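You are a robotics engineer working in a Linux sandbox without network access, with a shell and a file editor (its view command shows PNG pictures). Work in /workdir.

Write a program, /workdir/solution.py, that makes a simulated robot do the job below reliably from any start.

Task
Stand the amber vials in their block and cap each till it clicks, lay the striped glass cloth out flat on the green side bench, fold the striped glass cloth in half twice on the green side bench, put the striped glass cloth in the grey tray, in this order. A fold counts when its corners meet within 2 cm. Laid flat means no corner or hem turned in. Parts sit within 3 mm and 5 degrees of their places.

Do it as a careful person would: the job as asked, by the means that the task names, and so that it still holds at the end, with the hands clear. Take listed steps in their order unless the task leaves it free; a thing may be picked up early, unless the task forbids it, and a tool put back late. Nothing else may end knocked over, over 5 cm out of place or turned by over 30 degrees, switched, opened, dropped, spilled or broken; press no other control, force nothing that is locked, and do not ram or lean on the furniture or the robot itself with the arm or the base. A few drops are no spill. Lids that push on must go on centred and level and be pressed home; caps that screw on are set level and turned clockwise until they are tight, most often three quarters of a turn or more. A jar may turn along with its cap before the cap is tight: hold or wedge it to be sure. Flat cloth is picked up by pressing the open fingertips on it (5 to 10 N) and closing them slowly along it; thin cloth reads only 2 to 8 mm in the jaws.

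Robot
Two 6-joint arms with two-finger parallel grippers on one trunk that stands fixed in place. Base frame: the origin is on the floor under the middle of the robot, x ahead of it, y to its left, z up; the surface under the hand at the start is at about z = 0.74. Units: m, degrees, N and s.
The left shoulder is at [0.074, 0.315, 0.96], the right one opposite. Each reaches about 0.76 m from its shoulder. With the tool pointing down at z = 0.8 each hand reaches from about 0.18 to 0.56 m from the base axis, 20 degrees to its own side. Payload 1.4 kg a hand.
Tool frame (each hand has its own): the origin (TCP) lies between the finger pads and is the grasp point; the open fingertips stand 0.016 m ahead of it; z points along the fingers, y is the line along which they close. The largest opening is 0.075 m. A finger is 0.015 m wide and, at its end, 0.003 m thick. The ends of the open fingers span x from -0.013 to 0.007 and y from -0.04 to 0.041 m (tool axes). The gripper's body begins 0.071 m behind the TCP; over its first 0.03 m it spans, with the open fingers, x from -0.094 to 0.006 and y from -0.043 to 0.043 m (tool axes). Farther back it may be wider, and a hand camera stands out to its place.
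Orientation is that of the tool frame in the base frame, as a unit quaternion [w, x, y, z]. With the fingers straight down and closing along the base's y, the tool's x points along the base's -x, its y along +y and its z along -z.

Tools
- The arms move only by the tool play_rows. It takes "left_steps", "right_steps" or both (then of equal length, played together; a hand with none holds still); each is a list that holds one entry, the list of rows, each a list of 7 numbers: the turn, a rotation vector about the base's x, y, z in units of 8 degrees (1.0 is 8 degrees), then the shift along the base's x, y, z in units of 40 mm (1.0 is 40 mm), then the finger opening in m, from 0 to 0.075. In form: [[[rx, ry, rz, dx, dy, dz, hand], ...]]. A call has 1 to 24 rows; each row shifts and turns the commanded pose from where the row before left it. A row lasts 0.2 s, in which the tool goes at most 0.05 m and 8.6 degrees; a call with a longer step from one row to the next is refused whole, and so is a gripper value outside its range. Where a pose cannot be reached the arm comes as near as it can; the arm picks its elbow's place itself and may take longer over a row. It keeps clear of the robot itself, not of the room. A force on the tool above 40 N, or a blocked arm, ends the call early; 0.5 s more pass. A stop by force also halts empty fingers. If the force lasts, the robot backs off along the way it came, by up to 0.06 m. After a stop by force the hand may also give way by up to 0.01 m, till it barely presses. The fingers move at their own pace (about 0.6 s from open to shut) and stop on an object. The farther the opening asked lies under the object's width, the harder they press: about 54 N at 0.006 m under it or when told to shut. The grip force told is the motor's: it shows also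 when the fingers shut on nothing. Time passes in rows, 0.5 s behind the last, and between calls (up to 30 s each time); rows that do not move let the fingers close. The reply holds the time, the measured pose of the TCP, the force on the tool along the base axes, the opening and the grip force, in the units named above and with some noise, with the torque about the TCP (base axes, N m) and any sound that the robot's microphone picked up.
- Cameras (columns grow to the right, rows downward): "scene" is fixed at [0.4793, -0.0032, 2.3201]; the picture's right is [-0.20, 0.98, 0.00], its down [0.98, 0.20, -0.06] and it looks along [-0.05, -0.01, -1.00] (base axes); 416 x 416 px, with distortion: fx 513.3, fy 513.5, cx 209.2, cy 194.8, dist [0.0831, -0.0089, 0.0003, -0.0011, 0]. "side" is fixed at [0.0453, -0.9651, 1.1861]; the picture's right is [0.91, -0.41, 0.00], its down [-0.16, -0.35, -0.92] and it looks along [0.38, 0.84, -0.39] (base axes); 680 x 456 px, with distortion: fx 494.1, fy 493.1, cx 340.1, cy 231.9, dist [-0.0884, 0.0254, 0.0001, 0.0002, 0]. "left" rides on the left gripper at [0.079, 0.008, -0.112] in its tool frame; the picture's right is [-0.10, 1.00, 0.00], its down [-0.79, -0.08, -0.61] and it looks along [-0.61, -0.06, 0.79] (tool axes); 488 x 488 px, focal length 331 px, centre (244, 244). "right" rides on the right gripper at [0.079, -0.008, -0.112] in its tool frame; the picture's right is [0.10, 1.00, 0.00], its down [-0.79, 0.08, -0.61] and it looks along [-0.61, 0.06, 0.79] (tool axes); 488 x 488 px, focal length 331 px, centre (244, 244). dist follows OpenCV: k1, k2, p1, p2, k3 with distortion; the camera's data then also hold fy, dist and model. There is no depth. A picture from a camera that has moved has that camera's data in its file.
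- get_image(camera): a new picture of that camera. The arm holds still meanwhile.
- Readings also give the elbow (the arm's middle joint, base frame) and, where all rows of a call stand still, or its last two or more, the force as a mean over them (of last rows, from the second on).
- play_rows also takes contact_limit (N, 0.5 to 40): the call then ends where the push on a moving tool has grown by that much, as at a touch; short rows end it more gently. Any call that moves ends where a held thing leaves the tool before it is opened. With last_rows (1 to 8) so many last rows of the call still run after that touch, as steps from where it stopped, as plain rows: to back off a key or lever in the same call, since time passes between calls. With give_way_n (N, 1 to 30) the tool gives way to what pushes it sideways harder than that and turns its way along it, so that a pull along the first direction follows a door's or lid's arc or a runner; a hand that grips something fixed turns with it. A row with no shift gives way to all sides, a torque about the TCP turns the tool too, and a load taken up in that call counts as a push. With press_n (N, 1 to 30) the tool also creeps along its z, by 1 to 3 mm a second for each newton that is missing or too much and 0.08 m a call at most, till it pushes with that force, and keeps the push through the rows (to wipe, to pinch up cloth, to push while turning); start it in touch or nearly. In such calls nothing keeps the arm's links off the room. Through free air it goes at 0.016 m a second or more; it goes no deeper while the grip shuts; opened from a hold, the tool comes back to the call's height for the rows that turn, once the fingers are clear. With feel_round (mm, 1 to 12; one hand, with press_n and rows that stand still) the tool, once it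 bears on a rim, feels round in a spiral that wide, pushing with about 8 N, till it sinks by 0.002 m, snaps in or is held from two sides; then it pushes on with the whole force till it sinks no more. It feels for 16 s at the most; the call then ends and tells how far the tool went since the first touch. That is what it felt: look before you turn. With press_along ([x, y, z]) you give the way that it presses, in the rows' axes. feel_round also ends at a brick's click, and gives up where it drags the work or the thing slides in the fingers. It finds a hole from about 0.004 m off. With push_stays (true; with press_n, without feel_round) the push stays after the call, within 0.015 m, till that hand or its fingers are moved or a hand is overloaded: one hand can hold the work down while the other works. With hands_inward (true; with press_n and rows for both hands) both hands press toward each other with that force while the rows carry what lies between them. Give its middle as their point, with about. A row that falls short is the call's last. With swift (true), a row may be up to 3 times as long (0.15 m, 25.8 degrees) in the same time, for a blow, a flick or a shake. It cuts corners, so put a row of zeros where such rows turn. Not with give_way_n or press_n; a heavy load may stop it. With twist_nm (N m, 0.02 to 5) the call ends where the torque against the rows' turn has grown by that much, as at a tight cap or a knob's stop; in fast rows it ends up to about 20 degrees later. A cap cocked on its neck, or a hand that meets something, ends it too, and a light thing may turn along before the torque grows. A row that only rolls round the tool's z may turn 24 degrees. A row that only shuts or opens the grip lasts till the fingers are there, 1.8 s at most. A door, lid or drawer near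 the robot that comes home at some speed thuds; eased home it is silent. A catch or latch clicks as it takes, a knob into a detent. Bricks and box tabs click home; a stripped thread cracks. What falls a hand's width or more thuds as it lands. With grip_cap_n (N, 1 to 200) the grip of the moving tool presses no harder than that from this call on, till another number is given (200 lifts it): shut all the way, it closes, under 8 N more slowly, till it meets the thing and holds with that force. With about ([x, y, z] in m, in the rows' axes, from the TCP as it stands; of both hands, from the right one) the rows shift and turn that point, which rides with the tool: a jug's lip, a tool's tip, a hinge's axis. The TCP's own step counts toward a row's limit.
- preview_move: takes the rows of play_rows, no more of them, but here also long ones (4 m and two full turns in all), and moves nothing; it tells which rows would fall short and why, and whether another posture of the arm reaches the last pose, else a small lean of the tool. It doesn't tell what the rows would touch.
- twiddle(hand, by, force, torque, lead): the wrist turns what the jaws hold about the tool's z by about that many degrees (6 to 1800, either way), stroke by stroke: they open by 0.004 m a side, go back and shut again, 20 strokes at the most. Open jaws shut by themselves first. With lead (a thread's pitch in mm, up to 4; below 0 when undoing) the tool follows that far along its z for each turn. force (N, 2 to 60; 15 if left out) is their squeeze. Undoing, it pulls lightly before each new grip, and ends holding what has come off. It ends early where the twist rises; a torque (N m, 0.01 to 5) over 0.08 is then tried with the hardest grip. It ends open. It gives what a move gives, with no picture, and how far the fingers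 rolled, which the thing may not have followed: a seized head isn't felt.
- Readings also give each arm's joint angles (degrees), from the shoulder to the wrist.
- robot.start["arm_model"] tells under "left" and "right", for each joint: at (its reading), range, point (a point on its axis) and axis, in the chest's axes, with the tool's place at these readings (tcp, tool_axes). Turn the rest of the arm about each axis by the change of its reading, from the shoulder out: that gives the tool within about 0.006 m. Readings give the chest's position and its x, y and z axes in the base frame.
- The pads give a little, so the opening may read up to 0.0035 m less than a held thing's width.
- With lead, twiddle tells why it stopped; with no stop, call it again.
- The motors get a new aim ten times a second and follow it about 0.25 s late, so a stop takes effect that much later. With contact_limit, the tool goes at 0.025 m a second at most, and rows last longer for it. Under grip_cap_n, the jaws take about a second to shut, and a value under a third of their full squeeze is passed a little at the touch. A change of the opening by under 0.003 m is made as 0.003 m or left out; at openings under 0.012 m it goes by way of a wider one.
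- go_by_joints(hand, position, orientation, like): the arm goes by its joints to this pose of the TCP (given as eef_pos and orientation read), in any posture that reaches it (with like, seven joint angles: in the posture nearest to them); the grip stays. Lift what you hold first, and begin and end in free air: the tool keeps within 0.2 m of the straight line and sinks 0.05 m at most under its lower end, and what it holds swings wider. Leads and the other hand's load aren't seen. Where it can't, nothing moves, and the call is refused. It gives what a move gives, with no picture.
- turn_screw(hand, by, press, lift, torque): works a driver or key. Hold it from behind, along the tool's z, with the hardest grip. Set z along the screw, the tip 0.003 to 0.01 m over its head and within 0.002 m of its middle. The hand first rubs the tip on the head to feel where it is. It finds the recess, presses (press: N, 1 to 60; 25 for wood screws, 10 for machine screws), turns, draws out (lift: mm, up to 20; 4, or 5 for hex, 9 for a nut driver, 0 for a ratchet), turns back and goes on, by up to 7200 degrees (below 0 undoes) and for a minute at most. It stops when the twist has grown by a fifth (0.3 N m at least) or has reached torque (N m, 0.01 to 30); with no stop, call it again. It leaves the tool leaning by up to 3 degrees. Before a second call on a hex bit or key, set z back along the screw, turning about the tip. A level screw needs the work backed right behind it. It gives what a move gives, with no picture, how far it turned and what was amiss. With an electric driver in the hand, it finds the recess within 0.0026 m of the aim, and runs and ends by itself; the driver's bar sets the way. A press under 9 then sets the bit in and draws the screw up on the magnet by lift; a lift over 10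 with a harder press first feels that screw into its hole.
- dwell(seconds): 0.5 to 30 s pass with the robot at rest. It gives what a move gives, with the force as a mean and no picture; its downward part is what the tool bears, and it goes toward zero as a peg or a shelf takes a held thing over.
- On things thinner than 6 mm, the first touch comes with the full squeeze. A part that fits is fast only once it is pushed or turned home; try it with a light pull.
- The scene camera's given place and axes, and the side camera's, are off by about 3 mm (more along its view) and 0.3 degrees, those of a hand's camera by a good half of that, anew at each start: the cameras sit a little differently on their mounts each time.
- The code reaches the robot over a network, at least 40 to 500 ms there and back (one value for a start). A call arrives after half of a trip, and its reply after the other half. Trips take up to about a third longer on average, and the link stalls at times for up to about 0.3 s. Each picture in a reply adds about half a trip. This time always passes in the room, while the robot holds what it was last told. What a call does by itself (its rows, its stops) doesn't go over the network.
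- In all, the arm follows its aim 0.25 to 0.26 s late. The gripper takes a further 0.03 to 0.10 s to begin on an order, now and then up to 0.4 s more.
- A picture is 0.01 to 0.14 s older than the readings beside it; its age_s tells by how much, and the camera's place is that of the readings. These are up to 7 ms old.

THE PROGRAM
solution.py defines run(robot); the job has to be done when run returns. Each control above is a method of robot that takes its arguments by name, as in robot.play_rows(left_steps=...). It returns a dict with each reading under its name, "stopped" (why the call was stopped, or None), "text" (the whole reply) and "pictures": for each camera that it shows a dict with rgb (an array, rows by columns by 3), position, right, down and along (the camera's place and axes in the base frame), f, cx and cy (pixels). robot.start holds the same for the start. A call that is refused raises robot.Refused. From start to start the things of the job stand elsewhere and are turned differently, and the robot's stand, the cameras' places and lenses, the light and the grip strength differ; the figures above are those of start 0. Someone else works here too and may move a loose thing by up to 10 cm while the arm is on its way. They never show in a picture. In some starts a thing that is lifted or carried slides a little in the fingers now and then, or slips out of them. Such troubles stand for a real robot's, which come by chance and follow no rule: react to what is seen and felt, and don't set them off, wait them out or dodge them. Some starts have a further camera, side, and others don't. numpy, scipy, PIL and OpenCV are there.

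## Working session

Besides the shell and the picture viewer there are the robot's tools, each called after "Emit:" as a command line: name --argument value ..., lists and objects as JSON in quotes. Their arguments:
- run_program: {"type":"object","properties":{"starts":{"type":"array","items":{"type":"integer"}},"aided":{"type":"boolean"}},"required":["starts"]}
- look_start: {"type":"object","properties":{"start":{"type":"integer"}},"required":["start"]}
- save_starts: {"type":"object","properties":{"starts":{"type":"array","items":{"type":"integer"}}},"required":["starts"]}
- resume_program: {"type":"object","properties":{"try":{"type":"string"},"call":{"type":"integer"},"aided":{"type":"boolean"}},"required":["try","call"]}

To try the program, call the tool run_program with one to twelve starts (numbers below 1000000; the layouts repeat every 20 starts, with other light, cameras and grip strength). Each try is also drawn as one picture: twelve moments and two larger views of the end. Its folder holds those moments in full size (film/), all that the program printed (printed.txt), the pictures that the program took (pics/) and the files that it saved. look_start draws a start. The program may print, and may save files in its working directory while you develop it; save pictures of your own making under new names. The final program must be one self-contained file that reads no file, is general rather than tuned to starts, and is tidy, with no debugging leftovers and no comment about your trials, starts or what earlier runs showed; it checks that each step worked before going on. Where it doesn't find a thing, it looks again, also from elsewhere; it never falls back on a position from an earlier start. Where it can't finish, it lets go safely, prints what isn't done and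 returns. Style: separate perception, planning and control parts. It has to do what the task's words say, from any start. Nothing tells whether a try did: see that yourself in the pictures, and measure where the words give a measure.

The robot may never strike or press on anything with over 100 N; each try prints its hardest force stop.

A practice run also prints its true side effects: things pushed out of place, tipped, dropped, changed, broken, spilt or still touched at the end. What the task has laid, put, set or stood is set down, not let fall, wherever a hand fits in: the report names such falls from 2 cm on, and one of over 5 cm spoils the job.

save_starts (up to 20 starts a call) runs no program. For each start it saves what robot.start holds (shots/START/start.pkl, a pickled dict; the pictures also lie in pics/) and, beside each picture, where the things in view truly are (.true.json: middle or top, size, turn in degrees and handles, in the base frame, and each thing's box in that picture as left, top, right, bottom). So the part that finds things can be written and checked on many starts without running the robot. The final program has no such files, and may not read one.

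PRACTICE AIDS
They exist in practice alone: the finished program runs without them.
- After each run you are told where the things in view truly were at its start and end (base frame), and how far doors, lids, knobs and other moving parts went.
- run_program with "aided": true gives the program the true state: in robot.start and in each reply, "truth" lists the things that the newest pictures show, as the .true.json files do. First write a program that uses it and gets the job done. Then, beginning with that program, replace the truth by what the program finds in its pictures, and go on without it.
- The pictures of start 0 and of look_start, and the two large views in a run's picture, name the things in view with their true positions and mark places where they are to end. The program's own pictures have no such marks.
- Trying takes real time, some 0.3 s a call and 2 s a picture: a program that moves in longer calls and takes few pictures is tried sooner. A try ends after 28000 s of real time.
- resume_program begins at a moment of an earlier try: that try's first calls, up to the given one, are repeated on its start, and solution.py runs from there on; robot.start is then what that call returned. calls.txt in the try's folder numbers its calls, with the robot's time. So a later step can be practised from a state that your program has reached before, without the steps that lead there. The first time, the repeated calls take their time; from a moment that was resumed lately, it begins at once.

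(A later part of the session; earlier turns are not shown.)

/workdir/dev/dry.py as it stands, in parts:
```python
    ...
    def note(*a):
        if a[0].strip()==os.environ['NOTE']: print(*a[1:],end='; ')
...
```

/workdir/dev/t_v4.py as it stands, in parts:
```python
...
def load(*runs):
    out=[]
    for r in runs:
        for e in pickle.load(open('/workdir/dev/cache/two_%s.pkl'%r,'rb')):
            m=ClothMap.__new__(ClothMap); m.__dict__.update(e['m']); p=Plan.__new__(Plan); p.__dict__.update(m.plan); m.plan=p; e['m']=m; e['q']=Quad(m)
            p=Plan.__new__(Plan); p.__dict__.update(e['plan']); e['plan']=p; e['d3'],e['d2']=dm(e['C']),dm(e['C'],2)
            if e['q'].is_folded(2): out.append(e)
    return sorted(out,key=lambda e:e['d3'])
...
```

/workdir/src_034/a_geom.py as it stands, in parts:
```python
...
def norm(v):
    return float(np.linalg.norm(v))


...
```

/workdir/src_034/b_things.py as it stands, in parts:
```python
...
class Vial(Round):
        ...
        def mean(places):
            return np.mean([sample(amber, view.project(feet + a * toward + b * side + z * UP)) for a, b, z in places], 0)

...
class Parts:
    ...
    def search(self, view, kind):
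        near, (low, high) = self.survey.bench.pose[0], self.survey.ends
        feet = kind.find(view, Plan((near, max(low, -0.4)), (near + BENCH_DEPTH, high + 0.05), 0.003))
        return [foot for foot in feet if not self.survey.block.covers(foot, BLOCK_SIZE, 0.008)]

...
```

```bash
cd /workdir; cat > dev/t_b1.py <<'E'
import sys,glob,re,json,numpy as np
dm=lambda c,k=3:int(max(np.linalg.norm((a-b)[:k]) for a in c for b in c))
for d in sorted(glob.glob('/workdir/runs/%s_start*'%sys.argv[1])):
    st=None; line=''
    for l in open(d+'/note.txt',errors='ignore'):
        if l.startswith(('FOLD','STOW','BRUSH','V ','IRON','CYCLE')): st=l[:6].strip()
        if st=='FOLD 2' and 'lifted' in l: line+=' nip%.1f'%(1e3*float(re.findall(r'[\d.]+(?:e-\d+)?',l)[-1]))
        if st=='FOLD 2' and 'offset' in l: line+=' o'+l.split()[-1]
        if st=='BRUSH' and 'skim' in l: line+=' z%s'%re.findall(r'-?\d+',l)[-1]
        if st in('FOLD 1','FOLD 2','BRUSH','STOW') and l.startswith('T look'):
            C=np.array(json.loads(re.search(r'\[\[.*\]\]',l).group(0)),float); n=l.split()[3]
            if st=='FOLD 1':
                if line: print(d[-3:],line)
                line='F1:%s %d,%d'%(n,np.linalg.norm(C[0]-C[1]),np.linalg.norm(C[3]-C[2]))
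            else:
                o=np.argsort(C[:,2]); line+=' |%s:%s %d/%d'%(st[0]+st[-1],n,dm(C),dm(C,2))
                if dm(C)<100: m=np.median(C,axis=0); line+=' '+str((C[o]-(m[0],m[1],740)).astype(int).tolist()).replace(' ','').replace('],[',' ')[2:-2]
        if 'mismatch' in l and st in('FOLD 1','FOLD 2','BRUSH','STOW'): line+=' m'+l.split()[-1]
    if line: print(d[-3:],line)
E
python3 dev/t_b1.py 034
```

```text
544 F1:379 7,4 m1.21 nip3.9 o9.5 |F2:403 8/7 0,-2,4 3,0,6 0,0,10 -3,0,11 m0.75 z-1 z3 |BH:421 8/7 0,-2,4 3,0,6 0,0,10 -3,0,11 m0.81
544 F1:715 33,8 m2.66 nip3.8 o7.5 |F2:742 36/33 -16,-20,3 7,5,5 2,4,23 -2,-4,27 m0.68 z1 z2 |BH:757 34/33 -17,-21,3 5,3,5 1,3,18 -1,-3,22 m0.63
545 F1:513 4,11 m0.87 nip6.5 o3.0 |F2:538 23/17 0,3,8 -9,4,9 0,-3,25 0,-11,25 m1.90 z-1 z2 |BH:553 19/14 -1,1,7 -10,2,8 1,-8,20 1,-1,21 m1.15
546 F1:460 6,10 m0.58 nip2.3 |F2:478 460/460 m29.06
546 F1:570 7,6 m0.57 nip2.3 |F2:587 462/462 m29.31
546 F1:708 15,8 m1.04 nip2.6 |F2:727 466/466 m29.19
547 F1:390 7,3 m1.25 nip2.5 |F2:408 467/467 nip3.9 o0.5 |F2:429 31/22 -3,7,1 3,3,1 3,-3,17 -3,-15,23 m1.35 z1 z-0 |BH:441 23/16 -3,6,1 2,2,1 2,-2,15 -2,-9,18 m0.89
547 F1:684 19,6 m1.44 nip2.8 |F2:702 466/466 |F2:709 466/466 nip3.5 |F2:727 468/468 m27.75
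548 F1:471 5,6 m0.75 nip8.4 o5.0 |F2:495 263/263 m19.12
549 F1:612 19,32 m1.66 nip3.3 o9.0 |F2:637 53/51 9,10,1 3,-9,2 -24,-29,16 -3,9,23 m3.08 z1 z-1 |BH:653 41/32 9,9,1 3,-9,2 -3,10,20 -16,-11,27 m3.11 |SW:689 52/47 8,13,5 1,5,6 -1,-5,19 -18,-26,28 m2.25
550 F1:499 5,7 m1.01 nip3.9 o3.5 |F2:523 19/10 -5,-1,1 0,1,3 4,2,10 0,-5,19 m1.00 z-0 z3 |BH:537 18/10 -5,-1,1 0,1,3 4,2,10 0,-5,18 m1.06
550 F1:683 3,8 m0.69 nip3.1 |F2:700 459/459 m28.81
551 F1:575 34,8 m2.60 nip2.2 |F2:592 469/469 m29.81
552 F1:475 41,10 m1.32 nip4.5 o9.5 |F2:498 56/53 0,0,3 5,0,11 0,2,21 -29,-41,28 m1.08 z0 z-0 |BH:511 23/19 -1,0,3 5,0,6 1,3,13 -9,-12,20 m0.75 |SW:547 22/18 -2,0,7 4,0,9 2,1,18 -8,-13,21 m0.63
553 F1:625 5,35 m1.79 nip3.8 o5.0 |F2:653 51/49 5,2,4 5,-2,5 -5,4,16 -23,-38,17 m2.40 z0 z1 |BH:672 39/35 3,1,1 4,-1,2 -3,5,14 -14,-28,20 m1.27
554 F1:406 9,7 m0.84 nip4.9 o10.0 |F2:432 23/21 1,0,5 6,3,9 -1,0,16 -14,-4,18 m1.00 z-1 z1 |BH:450 18/18 0,-1,5 6,0,9 -12,1,11 0,0,14 m0.90
554 F1:646 8,5 m0.89 nip6.3 o7.0 |F2:671 20/12 0,3,2 9,0,2 0,-9,16 0,0,20 m0.90 z1 z2 |BH:686 19/12 0,2,2 9,0,2 -1,-8,17 0,0,19 m0.87
555 F1:432 7,8 m0.51 nip7.0 o4.0 |F2:455 237/237 m19.87
555 F1:668 24,12 m1.21 nip4.3 o8.0 |F2:692 32/24 7,3,1 -17,7,3 -5,-4,23 5,-3,25 m0.81 z-0 z1 |BH:704 25/21 -15,5,1 4,1,2 4,-1,16 -4,-2,16 m0.81
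```

```bash
cd /workdir; cat dev/ms.py; python3 dev/ms.py 034 5 0.6 544:592 544:612 544:659 544:695 547:639 547:657 549:500 549:566 549:585 551:440 551:470 551:506 551:554 552:356 552:390 552:455 553:491 553:531 553:561 553:598
```

```text
import cv2,numpy as np,sys
run,cols,sc=sys.argv[1],int(sys.argv[2]),float(sys.argv[3])
ims=[cv2.resize(cv2.imread('/workdir/runs/%s_start%s/m%04d.jpg'%(run,a.split(':')[0],int(n)))[40:460,50:600],None,fx=sc,fy=sc,interpolation=cv2.INTER_AREA) for a in sys.argv[4:] for n in a.split(':')[1:]]
for im,t in zip(ims,[a.split(':')[0]+':'+n for a in sys.argv[4:] for n in a.split(':')[1:]]): cv2.putText(im,t,(4,16),0,.5,(0,255,255),2)
ims+=[ims[0]*0]*(-len(ims)%cols)
cv2.imwrite('/workdir/dev/m0.png',np.vstack([np.hstack(ims[i:i+cols]) for i in range(0,len(ims),cols)]))
```

View /workdir/dev/m0.png

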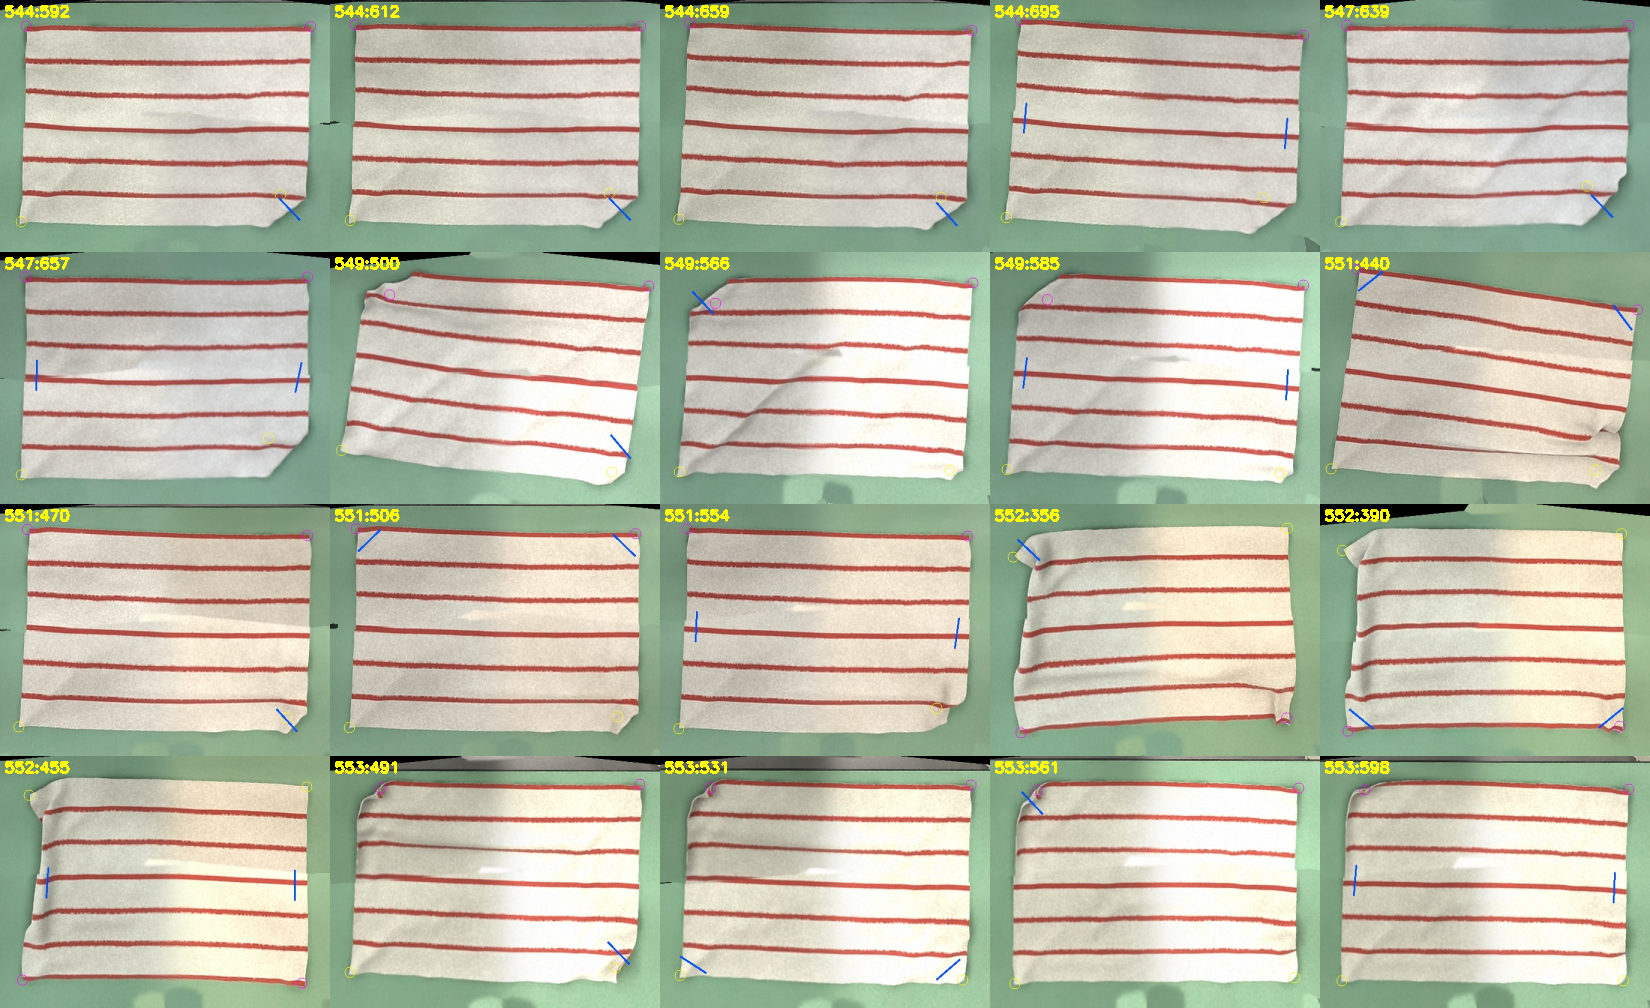

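```bash
cd /workdir; cat > dev/t_e9.py <<'E'
# per stuck corner: sequence of actions and the corner's true displacement
import sys,glob,re,json,numpy as np
L,W=474,336
def flaws(C):
    out=[]
    for k in range(4):
        opp=(k+2)%4; a,b=C[(k+1)%4,:2],C[(k+3)%4,:2]; d=np.linalg.norm(C[k,:2]-C[opp,:2])
        long=np.linalg.norm(C[k,:2]-C[3-k,:2]); short=np.linalg.norm(C[k,:2]-C[k^1,:2])
        out.append((min(578-d,max(470-long,0)+max(332-short,0)),470-long,332-short))
    return out
for run in sys.argv[1:]:
  for d in sorted(glob.glob('/workdir/runs/%s_start*'%run)):
    act='';seq=[];o=[]
    for l in open(d+'/note.txt',errors='ignore'):
        if l.startswith(('FOLD','STOW','BRUSH','TRIAL')): act='F'
        if l.startswith('V '): act=l.split()[1][0].upper(); o=[]
        if l.startswith('IRON'): act='i'; o=[]
        if l.startswith('  lifted'): o+=['%.0f'%(1e3*float(x)) for x in re.findall(r'0\.\d+',l)]
        if l.startswith('T look') and '[[' in l: C=np.array(json.loads(re.search(r'\[\[.*\]\]',l).group(0)),float); n=l.split()[3]
        if l.startswith('Q ') and act!='':
            area=float(l.split()[1])
            seq.append((act,area,C,n,o))
    for k in range(4):
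        s='';bad=0;prev=None
        for act,area,C,n,o in seq:
            if act=='F': 
                if not s.endswith('| '): s+='| '
                continue
            held='*' if act=='E' and prev is not None and False else ''
            if area<.88: s+=act+'. '; continue
            f=flaws(C); g=f[k][0]
            # which side is the corner on
            far=C[k,0]>C[:,0].mean()
            isbad=g>22 and g>=max(x[0] for x in f)*.6; bad+=isbad
            s+='%s%s%d%s '%(act,'f' if far else 'n',max(g,0),('^' if C[k,2]>743 else '_') if isbad else '')
        if bad>=2: print(run,d[-3:],k,s)
E
python3 dev/t_e9.py 027 028 029 030 031 032 033 034
```

```text
027 300 1 H. P. E. P. E. En130_ En127_ E. E. P. P. P. P. P. P. H. H. H. P. E. P. P. H. P. P. E. 
027 319 1 H. P. P. E. E. E. P. E. E. E. E. E. Ef165_ Ef166_ P. E. E. E. P. P. E. E. E. E. P. 
027 319 3 H. P. P. E. E. E. P. E. E. E. E. E. En170^ En148_ P. E. E. E. P. P. E. E. E. E. P. 
028 320 3 H. E. E. E. Ef1 Ef2 Ef15 Ef8 Ef14 Ef59_ Ef69_ Ef64_ Ef74^ Ef54_ | H. H. P. E. E. En77_ 
028 321 0 H. P. Ef66^ Ef61^ Ef69^ Ef66^ Ef63^ Ef57^ Ef64^ Ef58^ Ef71^ Ef56 | Ef56 Ef4 Ef47_ Ef61_ Ef13 Ef5 Ef2 Ef5 Ef5 | 
028 321 1 H. P. En63_ En79_ En70_ En72_ En74_ En71_ En77_ En66_ En84_ En64_ | En63_ En9 En38 En59_ En65_ En36_ En24 En32 En12 | 
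028 321 2 H. P. En75^ En61^ En90^ En93^ En96^ En95^ En96^ En89_ En87_ En97_ | En95^ En4 En37 En61^ En13 En5 En2 En5 En5 | 
028 321 3 H. P. Ef63^ Ef72_ Ef70_ Ef72_ Ef74_ Ef71_ Ef77_ Ef66^ Ef77^ Ef64^ | Ef63^ Ef73^ Ef68^ Ef72^ Ef45^ Ef50^ Ef49^ Ef56^ Ef41^ | 
028 322 3 H. P. E. E. Ef23^ Ef25^ Ef19 Ef51^ Ef37^ Ef32^ Ef24^ Ef62_ Ef57_ Ef60_ | H. H. P. P. E. 
028 324 2 H. P. E. En0 En0 En0 En0 En0 En0 En0 En9 En0 En68_ P. P. H. P. P. H. H. P. E. Ef101^ | 
028 324 3 H. P. E. Ef11 Ef20 Ef15 Ef18 Ef19 Ef72_ Ef47_ Ef49_ Ef72_ Ef95_ P. P. H. P. P. H. H. P. E. En79^ | 
028 326 1 H. P. P. H. P. E. Ef21 Ef20 Ef11 Ef12 Ef14 Ef21 Ef18 Ef23_ Ef32_ Ef3 | H. H. P. E. En19 
028 328 1 H. E. En0 En12 En7 En3 En12 En8 En13 En7 | E. E. E. E. P. E. En127_ En110_ En6 En13 En5 En12 En5 En1 En0 En8 | 
028 328 3 H. E. Ef12 Ef21 Ef21 Ef29^ Ef24^ Ef28^ Ef23^ Ef15 | E. E. E. E. P. E. Ef34 Ef31 Ef23^ Ef26^ Ef20 Ef24^ Ef34^ Ef25^ Ef26^ Ef32^ | 
028 329 1 H. P. P. E. P. P. E. P. Ef6 Ef7 | H. P. P. H. P. En33_ En37_ En53_ En55_ 
028 330 3 H. E. Ef46_ Ef21 | H. H. P. P. H. P. P. H. P. En24 En22_ En26_ En30_ En15 En38_ En34_ 
028 333 1 H. P. En29^ En24^ En18 En22^ En26^ En16 En25 En19 En34^ En20 | H. H. P. E. E. En16 En32 
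028 333 2 H. P. En33^ En14 En16 En16 En13 En53^ En15 En18 En16 En13 | H. H. P. E. E. En33 En21 
028 333 3 H. P. Ef41_ Ef16 Ef10 Ef17 Ef13 Ef16 Ef71_ Ef88_ Ef33^ Ef20 | H. H. P. E. E. Ef64_ Ef69_ 
028 334 1 H. P. En35 En43^ En40^ En43^ En46^ En49^ En42^ En40^ En48^ En47^ | E. E. E. E. E. P. E. E. P. P. H. 
028 334 3 H. P. Ef99^ Ef30^ Ef11 Ef2 Ef21 Ef10 Ef22 Ef8 Ef22 Ef14 | E. E. E. E. E. P. E. E. P. P. H. 
028 336 3 H. P. E. Ef34_ Ef63_ Ef54_ Ef63_ Ef53_ Ef59_ Ef46_ Ef52_ Ef50_ Ef61_ | H. H. H. E. P. P. 
028 338 3 H. P. P. E. Ef24^ Ef13 Ef45^ Ef43^ Ef59^ Ef51^ Ef52^ Ef56^ Ef52^ Ef57^ | H. H. P. P. H. P. P. 
029 348 2 H. P. En59_ En67_ En9 En15 En17 En7 En8 En9 En13 | 
029 348 3 H. P. Ef33 Ef37 Ef104_ Ef91_ Ef90_ Ef37_ Ef27_ Ef23_ Ef28_ | 
029 350 0 H. P. Ef14 Ef28_ Ef67_ E. E. Ef6 Ef54^ E. P. E. 
029 350 1 H. P. En5 En0 En29 E. E. En78^ En85^ E. P. E. 
029 358 3 H. P. E. E. Ef53_ Ef49_ Ef50_ Ef85^ Ef74_ Ef80_ Ef91_ 
029 368 1 H. H. P. Ef59_ Ef24 Ef23^ Ef14 Ef16 Ef27_ E. E. Ef11 Ef9 E. 
029 368 3 H. H. P. En39^ En67^ En35^ En31^ En30^ En24^ E. E. En47^ En50^ E. 
029 370 2 H. H. E. P. P. En8 En4 En10 En56^ En11 En2 En3 En33^ En9 | 
029 370 3 H. H. E. P. P. Ef30_ Ef33_ Ef24_ Ef23 Ef51_ Ef35_ Ef22_ Ef32_ Ef14 | 
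029 376 0 H. Ef30_ Ef2 Ef3 E. Ef7 Ef24^ Ef6 E. P. Ef11 
029 376 1 H. En40^ En46^ En46^ E. En27^ En29^ En16 E. P. En36^ 
029 376 3 H. Ef4 Ef0 Ef0 E. Ef7 Ef29^ Ef4 E. P. Ef42^ 
029 378 3 H. P. P. Ef43^ Ef15 Ef3 Ef2 Ef40_ Ef43_ Ef29_ Ef29_ Ef25_ | 
029 388 1 H. P. Ef68_ E. P. Ef24 Ef9 E. Ef17 Ef19 E. Ef33^ Ef20 E. E. 
029 388 2 H. P. Ef19 E. P. Ef6 Ef0 E. Ef7 Ef44^ E. Ef14 Ef46^ E. E. 
029 388 3 H. P. En26 E. P. En56^ En30^ E. En20 En19 E. En26^ En14 E. E. 
029 390 3 H. H. P. E. Ef99_ Ef91_ Ef94_ E. P. Ef39^ Ef6 E. E. E. Ef37_ 
029 396 3 H. E. E. E. Ef34^ Ef19 Ef26^ Ef17 Ef8 Ef7 Ef4 Ef0 | 
029 398 3 H. P. P. H. P. Ef62_ E. P. En42_ E. En66_ En77_ En82_ En73_ En84_ 
030 408 3 H. E. E. En43^ En47^ E. Ef52^ Ef49^ Ef43_ Ef37_ 
030 416 3 H. P. Ef77_ Ef49_ E. En81_ En72_ En74_ En73_ 
030 430 0 H. H. P. Ef35^ Ef11 Ef6 Ef16 Ef6 Ef47^ Ef41^ 
030 430 2 H. H. P. En35_ En11 En6 En16 En6 En58^ En41^ 
030 430 3 H. H. P. Ef50_ Ef49_ Ef45_ Ef54_ Ef47_ Ef54_ Ef51_ 
030 448 1 H. E. E. E. P. Ef40_ Ef14 Ef8 Ef29_ 
030 448 3 H. E. E. E. P. En19 En38^ En38^ En43^ 
030 450 1 H. P. En87_ En86^ En81^ En76_ En76_ E. Ef83^ 
030 456 1 H. P. E. En10 En11 En24_ E. E. P. E. E. Ef23^ Ef14 
030 456 3 H. P. E. Ef19 Ef22_ Ef22_ E. E. P. E. E. En23_ En20 
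031 488 0 H. E. En38^ in18 in21 En25_ En11 En0 in4 in10 En25_ in22_ in23_ En25_ in27_ 
031 488 1 H. E. Ef19 if20 if22_ Ef25_ Ef19 Ef25^ if19 if19 Ef16 if21 if23^ Ef21 if19 
031 496 1 H. E. En84_ En98_ in97_ in94_ En94_ in95_ in95_ En97_ in96_ in96_ En93_ in92_ 
032 520 1 H. En2 En23^ En40^ En40^ in30^ in27^ | 
032 525 3 H. Ef30_ Ef70_ if67_ if69_ | 
032 528 3 H. Ef7 Ef100_ if101_ if101_ Ef95_ if92_ if92_ Ef92_ if89_ if90_ Ef89_ | 
033 532 3 Hf27^ Ef40^ if27^ if29_ Ef36^ if29^ | E. E. E. H. 
033 533 3 H. E. E. E. Hn57_ in60_ | 
033 537 3 H. En43^ in15 in19 | E. E. E. Ef60_ if62_ if49_ Ef38_ Ef51_ | 
033 540 3 Hf0 Ef40_ if39_ if39_ Ef8 | E. E. E. E. E. H. 
033 541 1 H. En0 En10 En36_ in29_ in30_ En2 | 
033 543 3 Hn89_ in88_ in87_ En89_ in88_ in88_ | 
034 544 1 Hn1 | H. E. Ef69^ if70^ if72^ Ef68^ if72^ if75^ | 
034 547 1 Hf11 Ef2 | H. H. E. Ef95^ if91^ | 
034 549 3 H. E. En67^ En98_ in98_ in98_ En84_ in82_ | 
034 551 1 Hf57_ Ef43_ if42_ if41_ Ef75^ if65^ | E. E. H. 
034 552 1 Hn49_ in32_ in30_ En25_ in26_ in25_ | H. H. 
034 552 3 Hf42^ if29^ if27^ Ef7 if7 if8 | H. H. 
034 553 3 H. En57^ in53^ in48^ En41^ in39^ in41^ | 
034 555 0 Hf12 Ef0 | H. En8 En57_ En32_ | 
034 555 1 Hn4 En4 | H. Ef36 Ef39_ Ef29_ | 
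034 555 3 Hf4 Ef0 | H. En66_ En39_ En19 | 
```

```bash
cd /workdir; python3 dev/ms.py 034 5 0.6 546:460 546:478 546:587 550:700 547:408 548:471 548:495 555:432 555:455 547:709 548:566 548:650 552:575 552:657 547:473; grep -h measures runs/034_start546/note.txt runs/034_start550/note.txt | cut -c1-150
```

```text
  measures [165. 166. 168. 168. 167.] [477. 475. 476.] [2. 1.] [169. 480.] [0.96 0.94 0.88 0.9 ] 4
  measures [165. 166. 168. 168. 167.] [477. 475. 476.] [2. 1.] [169. 480.] [0.96 0.94 0.88 0.9 ] 4
  measures [165. 166. 168. 168. 167.] [477. 475. 476.] [2. 1.] [169. 480.] [0.96 0.94 0.88 0.9 ] 4
  measures [164. 172. 171. 171. 167.] [470. 455. 461.] [ 6. -3.] [179. 470.] [0.91 0.8  0.53 0.89] 13
  measures [164. 172. 171. 171. 167.] [470. 455. 461.] [ 6. -3.] [179. 470.] [0.91 0.8  0.53 0.89] 13
  measures [165. 164. 169. 168. 166.] [478. 476. 474.] [4. 0.] [170. 480.] [0.96 0.92 0.9  0.92] 4
  measures [165. 164. 169. 168. 166.] [478. 476. 474.] [4. 0.] [170. 480.] [0.96 0.92 0.9  0.92] 4
  measures [165. 164. 169. 168. 166.] [478. 476. 474.] [4. 0.] [170. 480.] [0.96 0.92 0.9  0.92] 4
  measures [160. 169. 171. 170. 166.] [472. 462. 464.] [ 3. -5.] [175. 474.] [0.96 0.89 0.27 0.93] 10
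  measures [160. 169. 171. 170. 166.] [472. 462. 464.] [ 3. -5.] [175. 474.] [0.96 0.89 0.27 0.93] 10
  measures [167. 165. 165. 164. 166.] [476. 476. 477.] [1. 2.] [168. 480.] [0.95 0.95 0.86 0.79] 4
  measures [167. 165. 165. 164. 166.] [476. 476. 477.] [1. 2.] [168. 480.] [0.95 0.95 0.86 0.79] 4
  measures [167. 165. 165. 164. 166.] [476. 476. 477.] [1. 2.] [168. 480.] [0.95 0.95 0.86 0.79] 4
  measures [163. 168. 167. 166. 166.] [471. 457. 463.] [ 5. -3.] [173. 472.] [0.95 0.85 0.29 0.83] 9
  measures [163. 168. 167. 166. 166.] [471. 457. 463.] [ 5. -3.] [173. 472.] [0.95 0.85 0.29 0.83] 9
  measures [167. 161. 166. 165. 166.] [473. 471. 473.] [-2. -2.] [168. 477.] [0.89 0.78 0.8  0.95] 6
  measures [167. 161. 166. 165. 166.] [473. 471. 473.] [-2. -2.] [168. 477.] [0.89 0.78 0.8  0.95] 6
  measures [167. 161. 166. 165. 166.] [473. 471. 473.] [-2. -2.] [168. 477.] [0.89 0.78 0.8  0.95] 6
  measures [175. 168. 166. 169. 170.] [238. 240. 239.] [0. 2.] [181. 242.] [0.83 0.92 0.68 0.89] 9
  measures [175. 168. 166. 169. 170.] [236. 240. 239.] [-2.  1.] [179. 243.] [0.8  0.92 0.75 0.9 ] 5
  measures [175. 168. 166. 169. 170.] [236. 240. 239.] [-2.  1.] [179. 243.] [0.8  0.92 0.75 0.9 ] 5
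  measures [164. 166. 168. 164. 165.] [472. 473. 474.] [-3. -0.] [169. 477.] [0.96 0.94 0.9  0.9 ] 5
  measures [164. 166. 168. 164. 165.] [472. 473. 474.] [-3. -0.] [169. 477.] [0.96 0.94 0.9  0.9 ] 5
  measures [164. 166. 168. 164. 165.] [472. 473. 474.] [-3. -0.] [169. 477.] [0.96 0.94 0.9  0.9 ] 5
  measures [168. 170. 170. 165. 166.] [468. 458. 456.] [ 6. -5.] [175. 468.] [0.95 0.86 0.77 0.9 ] 8
  measures [168. 170. 170. 165. 166.] [468. 458. 456.] [ 6. -5.] [175. 468.] [0.95 0.86 0.77 0.9 ] 8
```

View /workdir/dev/m0.png

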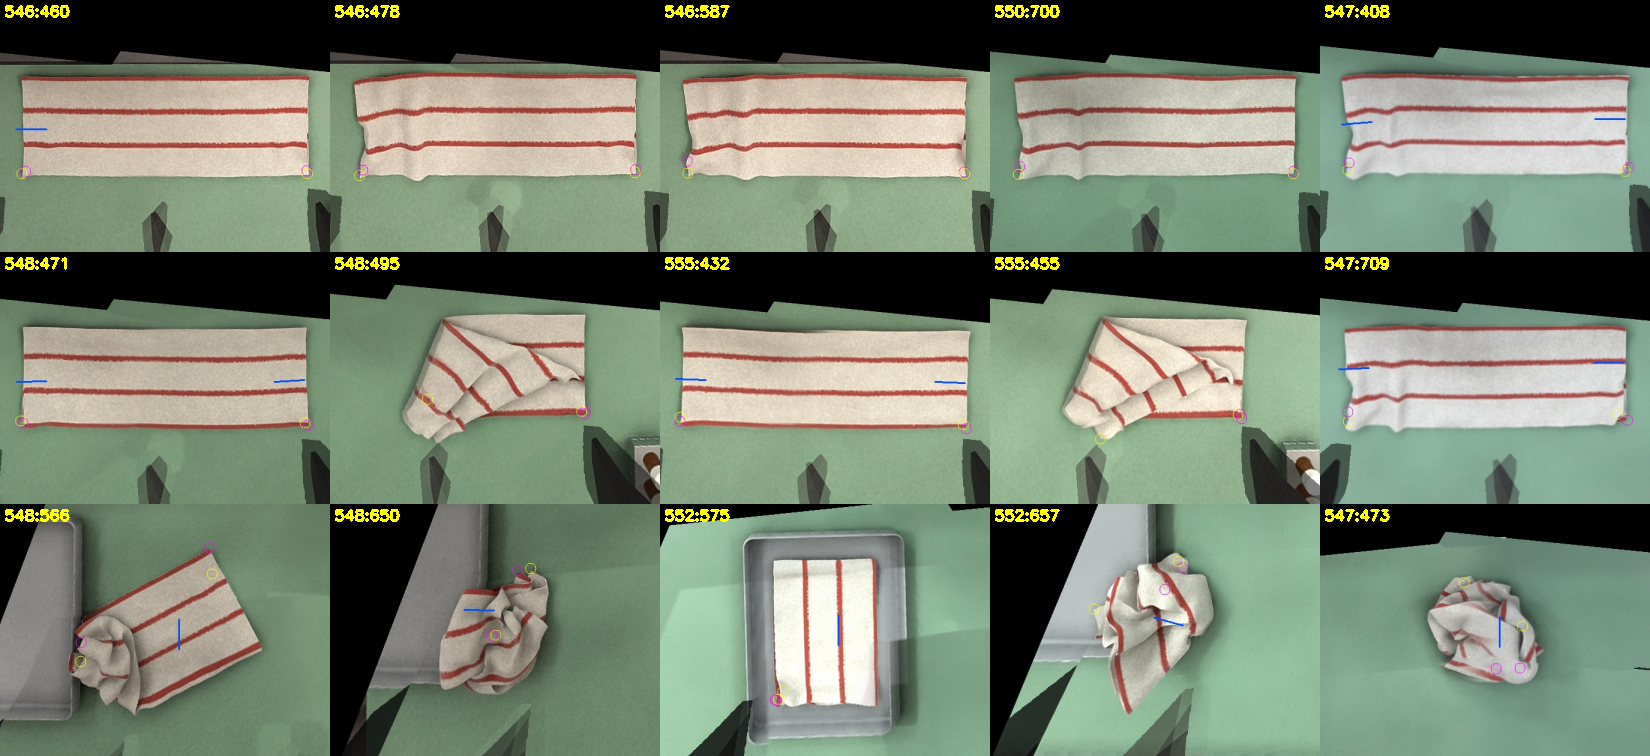

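```bash
cd /workdir; python3 - <<'E'
import pickle,numpy as np
for st,a,b in ((544,630,659),(549,538,566),(551,506,535)):
    L=pickle.load(open('runs/034_start%d/log.pkl'%st,'rb')); last=None
    for n in range(a,b):
        name,k,r=L[n]; c=[t for t in r.get('truth',[]) or [] if 'cloth' in t['name']]
        if c:
            C=np.round(np.array(c[0]['own_corners'])*1e3).astype(int).tolist()
            if C!=last: print(st,n,name,r['t'],C)
            last=C
E
ls runs/034_start544/film runs/034_start544/pics | head -30 | tr '\n' ' '; grep -h "^T hanging" -B3 -A8 runs/03[01]_start*/note.txt | grep "^T hanging\|^T look" | cut -c1-150 | head -40
```

```text
runs/034_start544/film: 00_0s.png 01_33s.png 02_83s.png 03_135s.png 04_212s.png 05_298s.png 06_443s.png 07_580s.png 08_720s.png 09_807s.png 10_1001s.png 11_1090s.png  runs/034_start544/pics: 000_left.json 000_left.png 000_right.json 000_right.png 000_scene.json 000_scene.png 000_side.json 000_side.png 002_left.json 002_left.png 003_right.json 003_right.png 004_scene.json 004_scene.png 005_side.json T hanging # 64 t None [[416,5,1113],[447,27,1397],[467,-18,967],[460,-13,868]] 0.13 top 1.407 d01,32,03,12,02,13 286 99 249 432 156 530
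T hanging # 67 t None [[411,16,1115],[447,27,1397],[451,-21,967],[436,-8,869]] 0.12 top 1.407 d01,32,03,12,02,13 284 99 248 432 157 529
T hanging # 290 t None [[500,66,1224],[449,-14,1167],[524,67,1281],[520,68,1272]] 0.07 top 1.444 d01,32,03,12,02,13 110 9 52 158 61 150
T hanging # 293 t None [[499,66,1224],[448,-13,1167],[524,67,1281],[520,69,1272]] 0.07 top 1.444 d01,32,03,12,02,13 109 10 52 158 62 151
T hanging # 297 t None [[482,56,1104],[453,-34,1063],[515,77,1160],[511,78,1152]] 0.07 top 1.337 d01,32,03,12,02,13 103 9 60 159 68 154
T hanging # 300 t None [[483,57,1105],[453,-34,1063],[515,76,1160],[512,77,1152]] 0.07 top 1.337 d01,32,03,12,02,13 104 8 58 159 66 154
T hanging # 304 t None [[449,68,983],[491,-21,946],[472,106,1033],[467,105,1025]] 0.08 top 1.22 d01,32,03,12,02,13 105 9 58 155 66 150
T hanging # 307 t None [[449,69,983],[491,-21,946],[472,106,1033],[467,105,1025]] 0.08 top 1.22 d01,32,03,12,02,13 105 9 58 155 66 150
T hanging # 311 t None [[442,62,865],[493,-8,826],[456,103,912],[453,100,905]] 0.07 top 1.106 d01,32,03,12,02,13 94 8 56 145 63 139
T hanging # 314 t None [[441,62,865],[492,-8,826],[456,103,912],[453,100,905]] 0.07 top 1.106 d01,32,03,12,02,13 94 8 56 144 64 139
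T hanging # 329 t None [[396,-24,1421],[381,-1,1167],[362,-5,1445],[363,-19,1453]] 0.1 top 1.492 d01,32,03,12,02,13 255 16 46 278 45 287
T hanging # 332 t None [[395,-24,1421],[380,-1,1167],[362,-5,1446],[363,-20,1453]] 0.1 top 1.492 d01,32,03,12,02,13 255 16 45 279 45 287
T hanging # 336 t None [[399,-30,1323],[383,-11,1072],[375,-18,1359],[379,-34,1362]] 0.09 top 1.407 d01,32,03,12,02,13 252 16 44 287 44 290
T hanging # 339 t None [[400,-30,1323],[375,-13,1071],[375,-18,1359],[379,-34,1362]] 0.1 top 1.408 d01,32,03,12,02,13 253 16 44 288 45 291
T hanging # 343 t None [[412,-34,1222],[389,-10,971],[397,-32,1264],[400,-48,1261]] 0.08 top 1.308 d01,32,03,12,02,13 253 16 43 293 44 292
T hanging # 346 t None [[408,-36,1219],[385,-40,967],[397,-32,1264],[400,-48,1261]] 0.1 top 1.31 d01,32,03,12,02,13 253 16 44 297 46 294
T hanging # 350 t None [[418,-43,1114],[343,-18,881],[418,-48,1160],[422,-64,1154]] 0.08 top 1.194 d01,32,03,12,02,13 246 17 45 290 46 287
T hanging # 353 t None [[428,-47,1110],[419,-55,859],[418,-48,1159],[421,-62,1152]] 0.08 top 1.199 d01,32,03,12,02,13 251 15 45 300 50 293
T hanging # 366 t None [[422,-50,1107],[444,-50,854],[418,-48,1158],[421,-62,1151]] 0.09 top 1.192 d01,32,03,12,02,13 253 15 45 305 51 298
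T hanging # 369 t None [[420,-38,1110],[418,-44,857],[419,-48,1158],[418,-59,1150]] 0.09 top 1.198 d01,32,03,12,02,13 253 13 45 301 49 293
T hanging # 382 t None [[434,-64,1105],[413,-63,852],[419,-48,1157],[422,-63,1151]] 0.08 top 1.191 d01,32,03,12,02,13 253 16 47 305 56 299
T hanging # 385 t None [[410,-49,1104],[423,-67,855],[419,-48,1157],[420,-62,1149]] 0.08 top 1.196 d01,32,03,12,02,13 249 16 47 302 53 294
T hanging # 60 t None [[427,11,982],[464,-71,893],[458,-76,1130],[457,20,1383]] 0.11 top 1.407 d01,32,03,12,02,13 126 270 402 237 174 498
T hanging # 63 t None [[430,11,981],[466,-70,893],[455,-76,1129],[457,20,1383]] 0.11 top 1.407 d01,32,03,12,02,13 124 271 403 236 173 498
T hanging # 76 t None [[429,11,988],[466,-70,899],[453,-76,1136],[456,19,1389]] 0.11 top 1.413 d01,32,03,12,02,13 125 270 401 237 173 498
T hanging # 79 t None [[429,11,988],[465,-70,899],[454,-76,1136],[456,20,1390]] 0.11 top 1.413 d01,32,03,12,02,13 125 271 403 237 173 499
T hanging # 92 t None [[429,12,987],[464,-68,898],[454,-74,1135],[456,20,1389]] 0.11 top 1.412 d01,32,03,12,02,13 124 270 402 237 172 498
T hanging # 95 t None [[429,11,987],[465,-68,898],[455,-75,1135],[455,21,1389]] 0.11 top 1.413 d01,32,03,12,02,13 124 271 402 237 173 499
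T hanging # 108 t None [[429,12,989],[462,-68,899],[452,-75,1136],[455,20,1390]] 0.11 top 1.414 d01,32,03,12,02,13 124 271 401 237 172 498
T hanging # 111 t None [[429,11,989],[465,-69,899],[454,-76,1137],[455,20,1390]] 0.11 top 1.414 d01,32,03,12,02,13 125 270 401 238 173 499
T hanging # 124 t None [[428,11,987],[462,-69,897],[454,-76,1134],[455,19,1388]] 0.11 top 1.412 d01,32,03,12,02,13 125 271 401 237 172 498
T hanging # 127 t None [[429,10,987],[466,-70,897],[455,-76,1135],[456,19,1388]] 0.11 top 1.412 d01,32,03,12,02,13 125 270 402 238 173 499
T hanging # 140 t None [[424,14,994],[460,-65,904],[448,-72,1141],[451,22,1395]] 0.11 top 1.419 d01,32,03,12,02,13 125 270 401 237 171 498
T hanging # 143 t None [[425,14,994],[461,-66,904],[450,-72,1142],[451,23,1395]] 0.11 top 1.419 d01,32,03,12,02,13 125 270 401 238 172 499
T look # 158 t None [[445,73,741],[269,-106,741],[503,119,741],[587,309,741]] 0.4 top 0.782 d01,32,03,12,02,13 251 207 275 324 74 522
T hanging # 171 t None [[447,-11,1151],[458,-13,1373],[475,20,1000],[503,71,912]] 0.11 top 1.414 d01,32,03,12,02,13 222 105 258 374 156 470
T hanging # 174 t None [[448,-9,1151],[458,-13,1373],[478,19,1000],[506,72,912]] 0.11 top 1.414 d01,32,03,12,02,13 222 106 258 374 156 471
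T hanging # 178 t None [[443,-10,1039],[458,-21,1271],[482,9,891],[501,73,798]] 0.11 top 1.304 d01,32,03,12,02,13 232 114 261 381 154 484
T hanging # 181 t None [[442,-13,1038],[458,-21,1271],[478,8,890],[496,75,797]] 0.11 top 1.303 d01,32,03,12,02,13 233 116 262 382 153 485
T hanging # 185 t None [[439,-13,1096],[455,-19,1323],[475,14,945],[504,70,855]] 0.11 top 1.359 d01,32,03,12,02,13 227 109 263 379 157 478Traceback (most recent call last):
  File "<stdin>", line 8, in <module>
KeyError: 't'
```

```bash
cd /workdir; python3 - <<'E'
import pickle,numpy as np
for st,a,b in ((544,630,659),(549,538,566)):
    L=pickle.load(open('runs/034_start%d/log.pkl'%st,'rb')); last=None
    for n in range(a,b):
        name,k,r=L[n]; c=[t for t in r.get('truth',[]) or [] if 'cloth' in t['name']]
        if c:
            C=np.round(np.array(c[0]['own_corners'])*1e3).astype(int).tolist()
            if C!=last: print(st,n,name,r.get('t'),C)
            last=C
E
python3 - <<'E'
# film frames taken while the cloth hangs in an edge pass after a stuck look
import glob,re,pickle,json,numpy as np
for run in ('028','029','030','031','032','033','034'):
  for d in sorted(glob.glob('/workdir/runs/%s_start*'%run)):
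    try: L=pickle.load(open(d+'/log.pkl','rb'))
    except: continue
    looks=[]
    for l in open(d+'/note.txt',errors='ignore'):
        if l.startswith('T look') and '[[' in l: C=np.array(json.loads(re.search(r'\[\[.*\]\]',l).group(0)),float); n=int(l.split()[3])
        if l.startswith('Q ') and float(l.split()[1])>.9: looks.append((n,max(578-np.linalg.norm(C[k,:2]-C[k+2,:2]) for k in (0,1))))
    for f in glob.glob(d+'/film/*.png'):
        t=int(re.search(r'_(\d+)s',f).group(1)); n=next((i for i,l in enumerate(L) if (l[2].get('t') or 0)>=t),None)
        if n is None: continue
        z=[L[n][2].get(h+'_eef_pos',[0,0,0])[2] for h in('left','right')]; o=[L[n][2].get(h+'_opening',1) for h in('left','right')]
        b=[x for x in looks if n-25<x[0]<n]; a=[x for x in looks if n<x[0]<n+25]
        if min(z)>1.0 and max(o)<.01 and a and b and a[0][1]>45 and b[-1][1]>45: print(f,int(b[-1][1]),int(a[0][1]))
E
```

```text
544 630 get_image None [[294, 274, 742], [569, 219, 744], [616, -210, 747], [286, -200, 743]]
544 635 play_rows 916.3 [[293, 274, 742], [569, 219, 744], [616, -210, 747], [286, -200, 743]]
544 636 play_rows 919.0 [[310, 268, 757], [562, 220, 741], [601, -212, 745], [291, -180, 757]]
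544 637 play_rows 920.2 [[315, 259, 775], [562, 220, 741], [601, -211, 746], [293, -176, 778]]
544 638 play_rows 921.4 [[314, 252, 835], [546, 218, 741], [589, -211, 746], [294, -165, 837]]
544 639 play_rows 924.4 [[408, 218, 1113], [435, 225, 864], [440, -189, 802], [400, -163, 1113]]
544 640 play_rows 925.1 [[408, 228, 1113], [405, 240, 869], [416, -195, 798], [400, -177, 1111]]
544 641 play_rows 926.0 [[406, 242, 1112], [411, 245, 865], [427, -194, 796], [398, -188, 1109]]
544 642 play_rows 926.8 [[407, 250, 1112], [417, 247, 863], [446, -194, 798], [401, -197, 1111]]
544 643 play_rows 927.7 [[408, 253, 1111], [413, 246, 863], [445, -194, 798], [402, -199, 1111]]
544 644 play_rows 931.1 [[727, 254, 1060], [757, 250, 827], [800, -189, 764], [727, -192, 1054]]
544 645 play_rows 932.5 [[727, 254, 1061], [713, 247, 831], [778, -189, 760], [727, -192, 1054]]
544 646 play_rows 937.3 [[307, 249, 761], [563, 208, 742], [602, -231, 745], [293, -199, 766]]
544 647 play_rows 938.1 [[306, 249, 761], [562, 208, 742], [602, -231, 745], [294, -199, 767]]
544 648 play_rows 939.1 [[306, 250, 759], [562, 208, 742], [600, -231, 745], [291, -199, 762]]
544 649 play_rows 940.2 [[306, 250, 759], [562, 208, 742], [600, -231, 745], [291, -198, 762]]
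544 650 play_rows 943.0 [[288, 261, 741], [564, 207, 743], [601, -231, 747], [281, -218, 741]]
544 651 play_rows 944.2 [[286, 258, 741], [564, 207, 744], [601, -230, 746], [274, -212, 741]]
549 538 get_image None [[279, 257, 745], [587, 200, 741], [552, -254, 741], [293, -175, 741]]
549 542 play_rows 762.0 [[279, 257, 745], [590, 202, 741], [554, -253, 741], [293, -175, 741]]
549 544 play_rows 765.9 [[302, 264, 743], [583, 200, 741], [553, -245, 758], [296, -172, 741]]
549 545 play_rows 767.2 [[299, 264, 744], [582, 204, 741], [552, -241, 773], [296, -172, 741]]
549 546 play_rows 768.4 [[311, 266, 743], [578, 201, 803], [551, -233, 831], [304, -168, 741]]
549 547 play_rows 771.3 [[429, 259, 817], [432, 220, 1082], [433, -189, 1107], [367, -174, 831]]
549 548 play_rows 772.3 [[432, 256, 813], [427, 231, 1080], [429, -201, 1108], [377, -181, 830]]
549 549 play_rows 773.0 [[417, 263, 814], [429, 242, 1083], [431, -210, 1111], [397, -184, 831]]
549 550 play_rows 773.8 [[416, 261, 815], [429, 244, 1084], [432, -212, 1113], [391, -185, 834]]
549 551 play_rows 776.3 [[215, 258, 777], [228, 242, 1046], [239, -210, 1072], [164, -185, 802]]
549 552 play_rows 777.6 [[230, 259, 778], [227, 243, 1045], [238, -210, 1072], [196, -186, 799]]
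549 553 play_rows 781.2 [[305, 276, 745], [601, 232, 741], [613, -210, 760], [338, -158, 741]]
549 554 play_rows 782.4 [[312, 278, 746], [605, 236, 741], [612, -204, 764], [340, -156, 741]]
549 555 play_rows 783.6 [[313, 279, 745], [608, 236, 741], [615, -204, 763], [342, -155, 741]]
549 557 play_rows 787.5 [[306, 275, 748], [613, 245, 741], [624, -215, 743], [342, -154, 741]]
549 558 play_rows 788.7 [[307, 275, 747], [619, 237, 741], [622, -214, 748], [341, -154, 741]]
/workdir/runs/028_start336/film/07_823s.png 53 59
/workdir/runs/028_start338/film/08_897s.png 56 52
/workdir/runs/030_start416/film/06_211s.png 77 49
```

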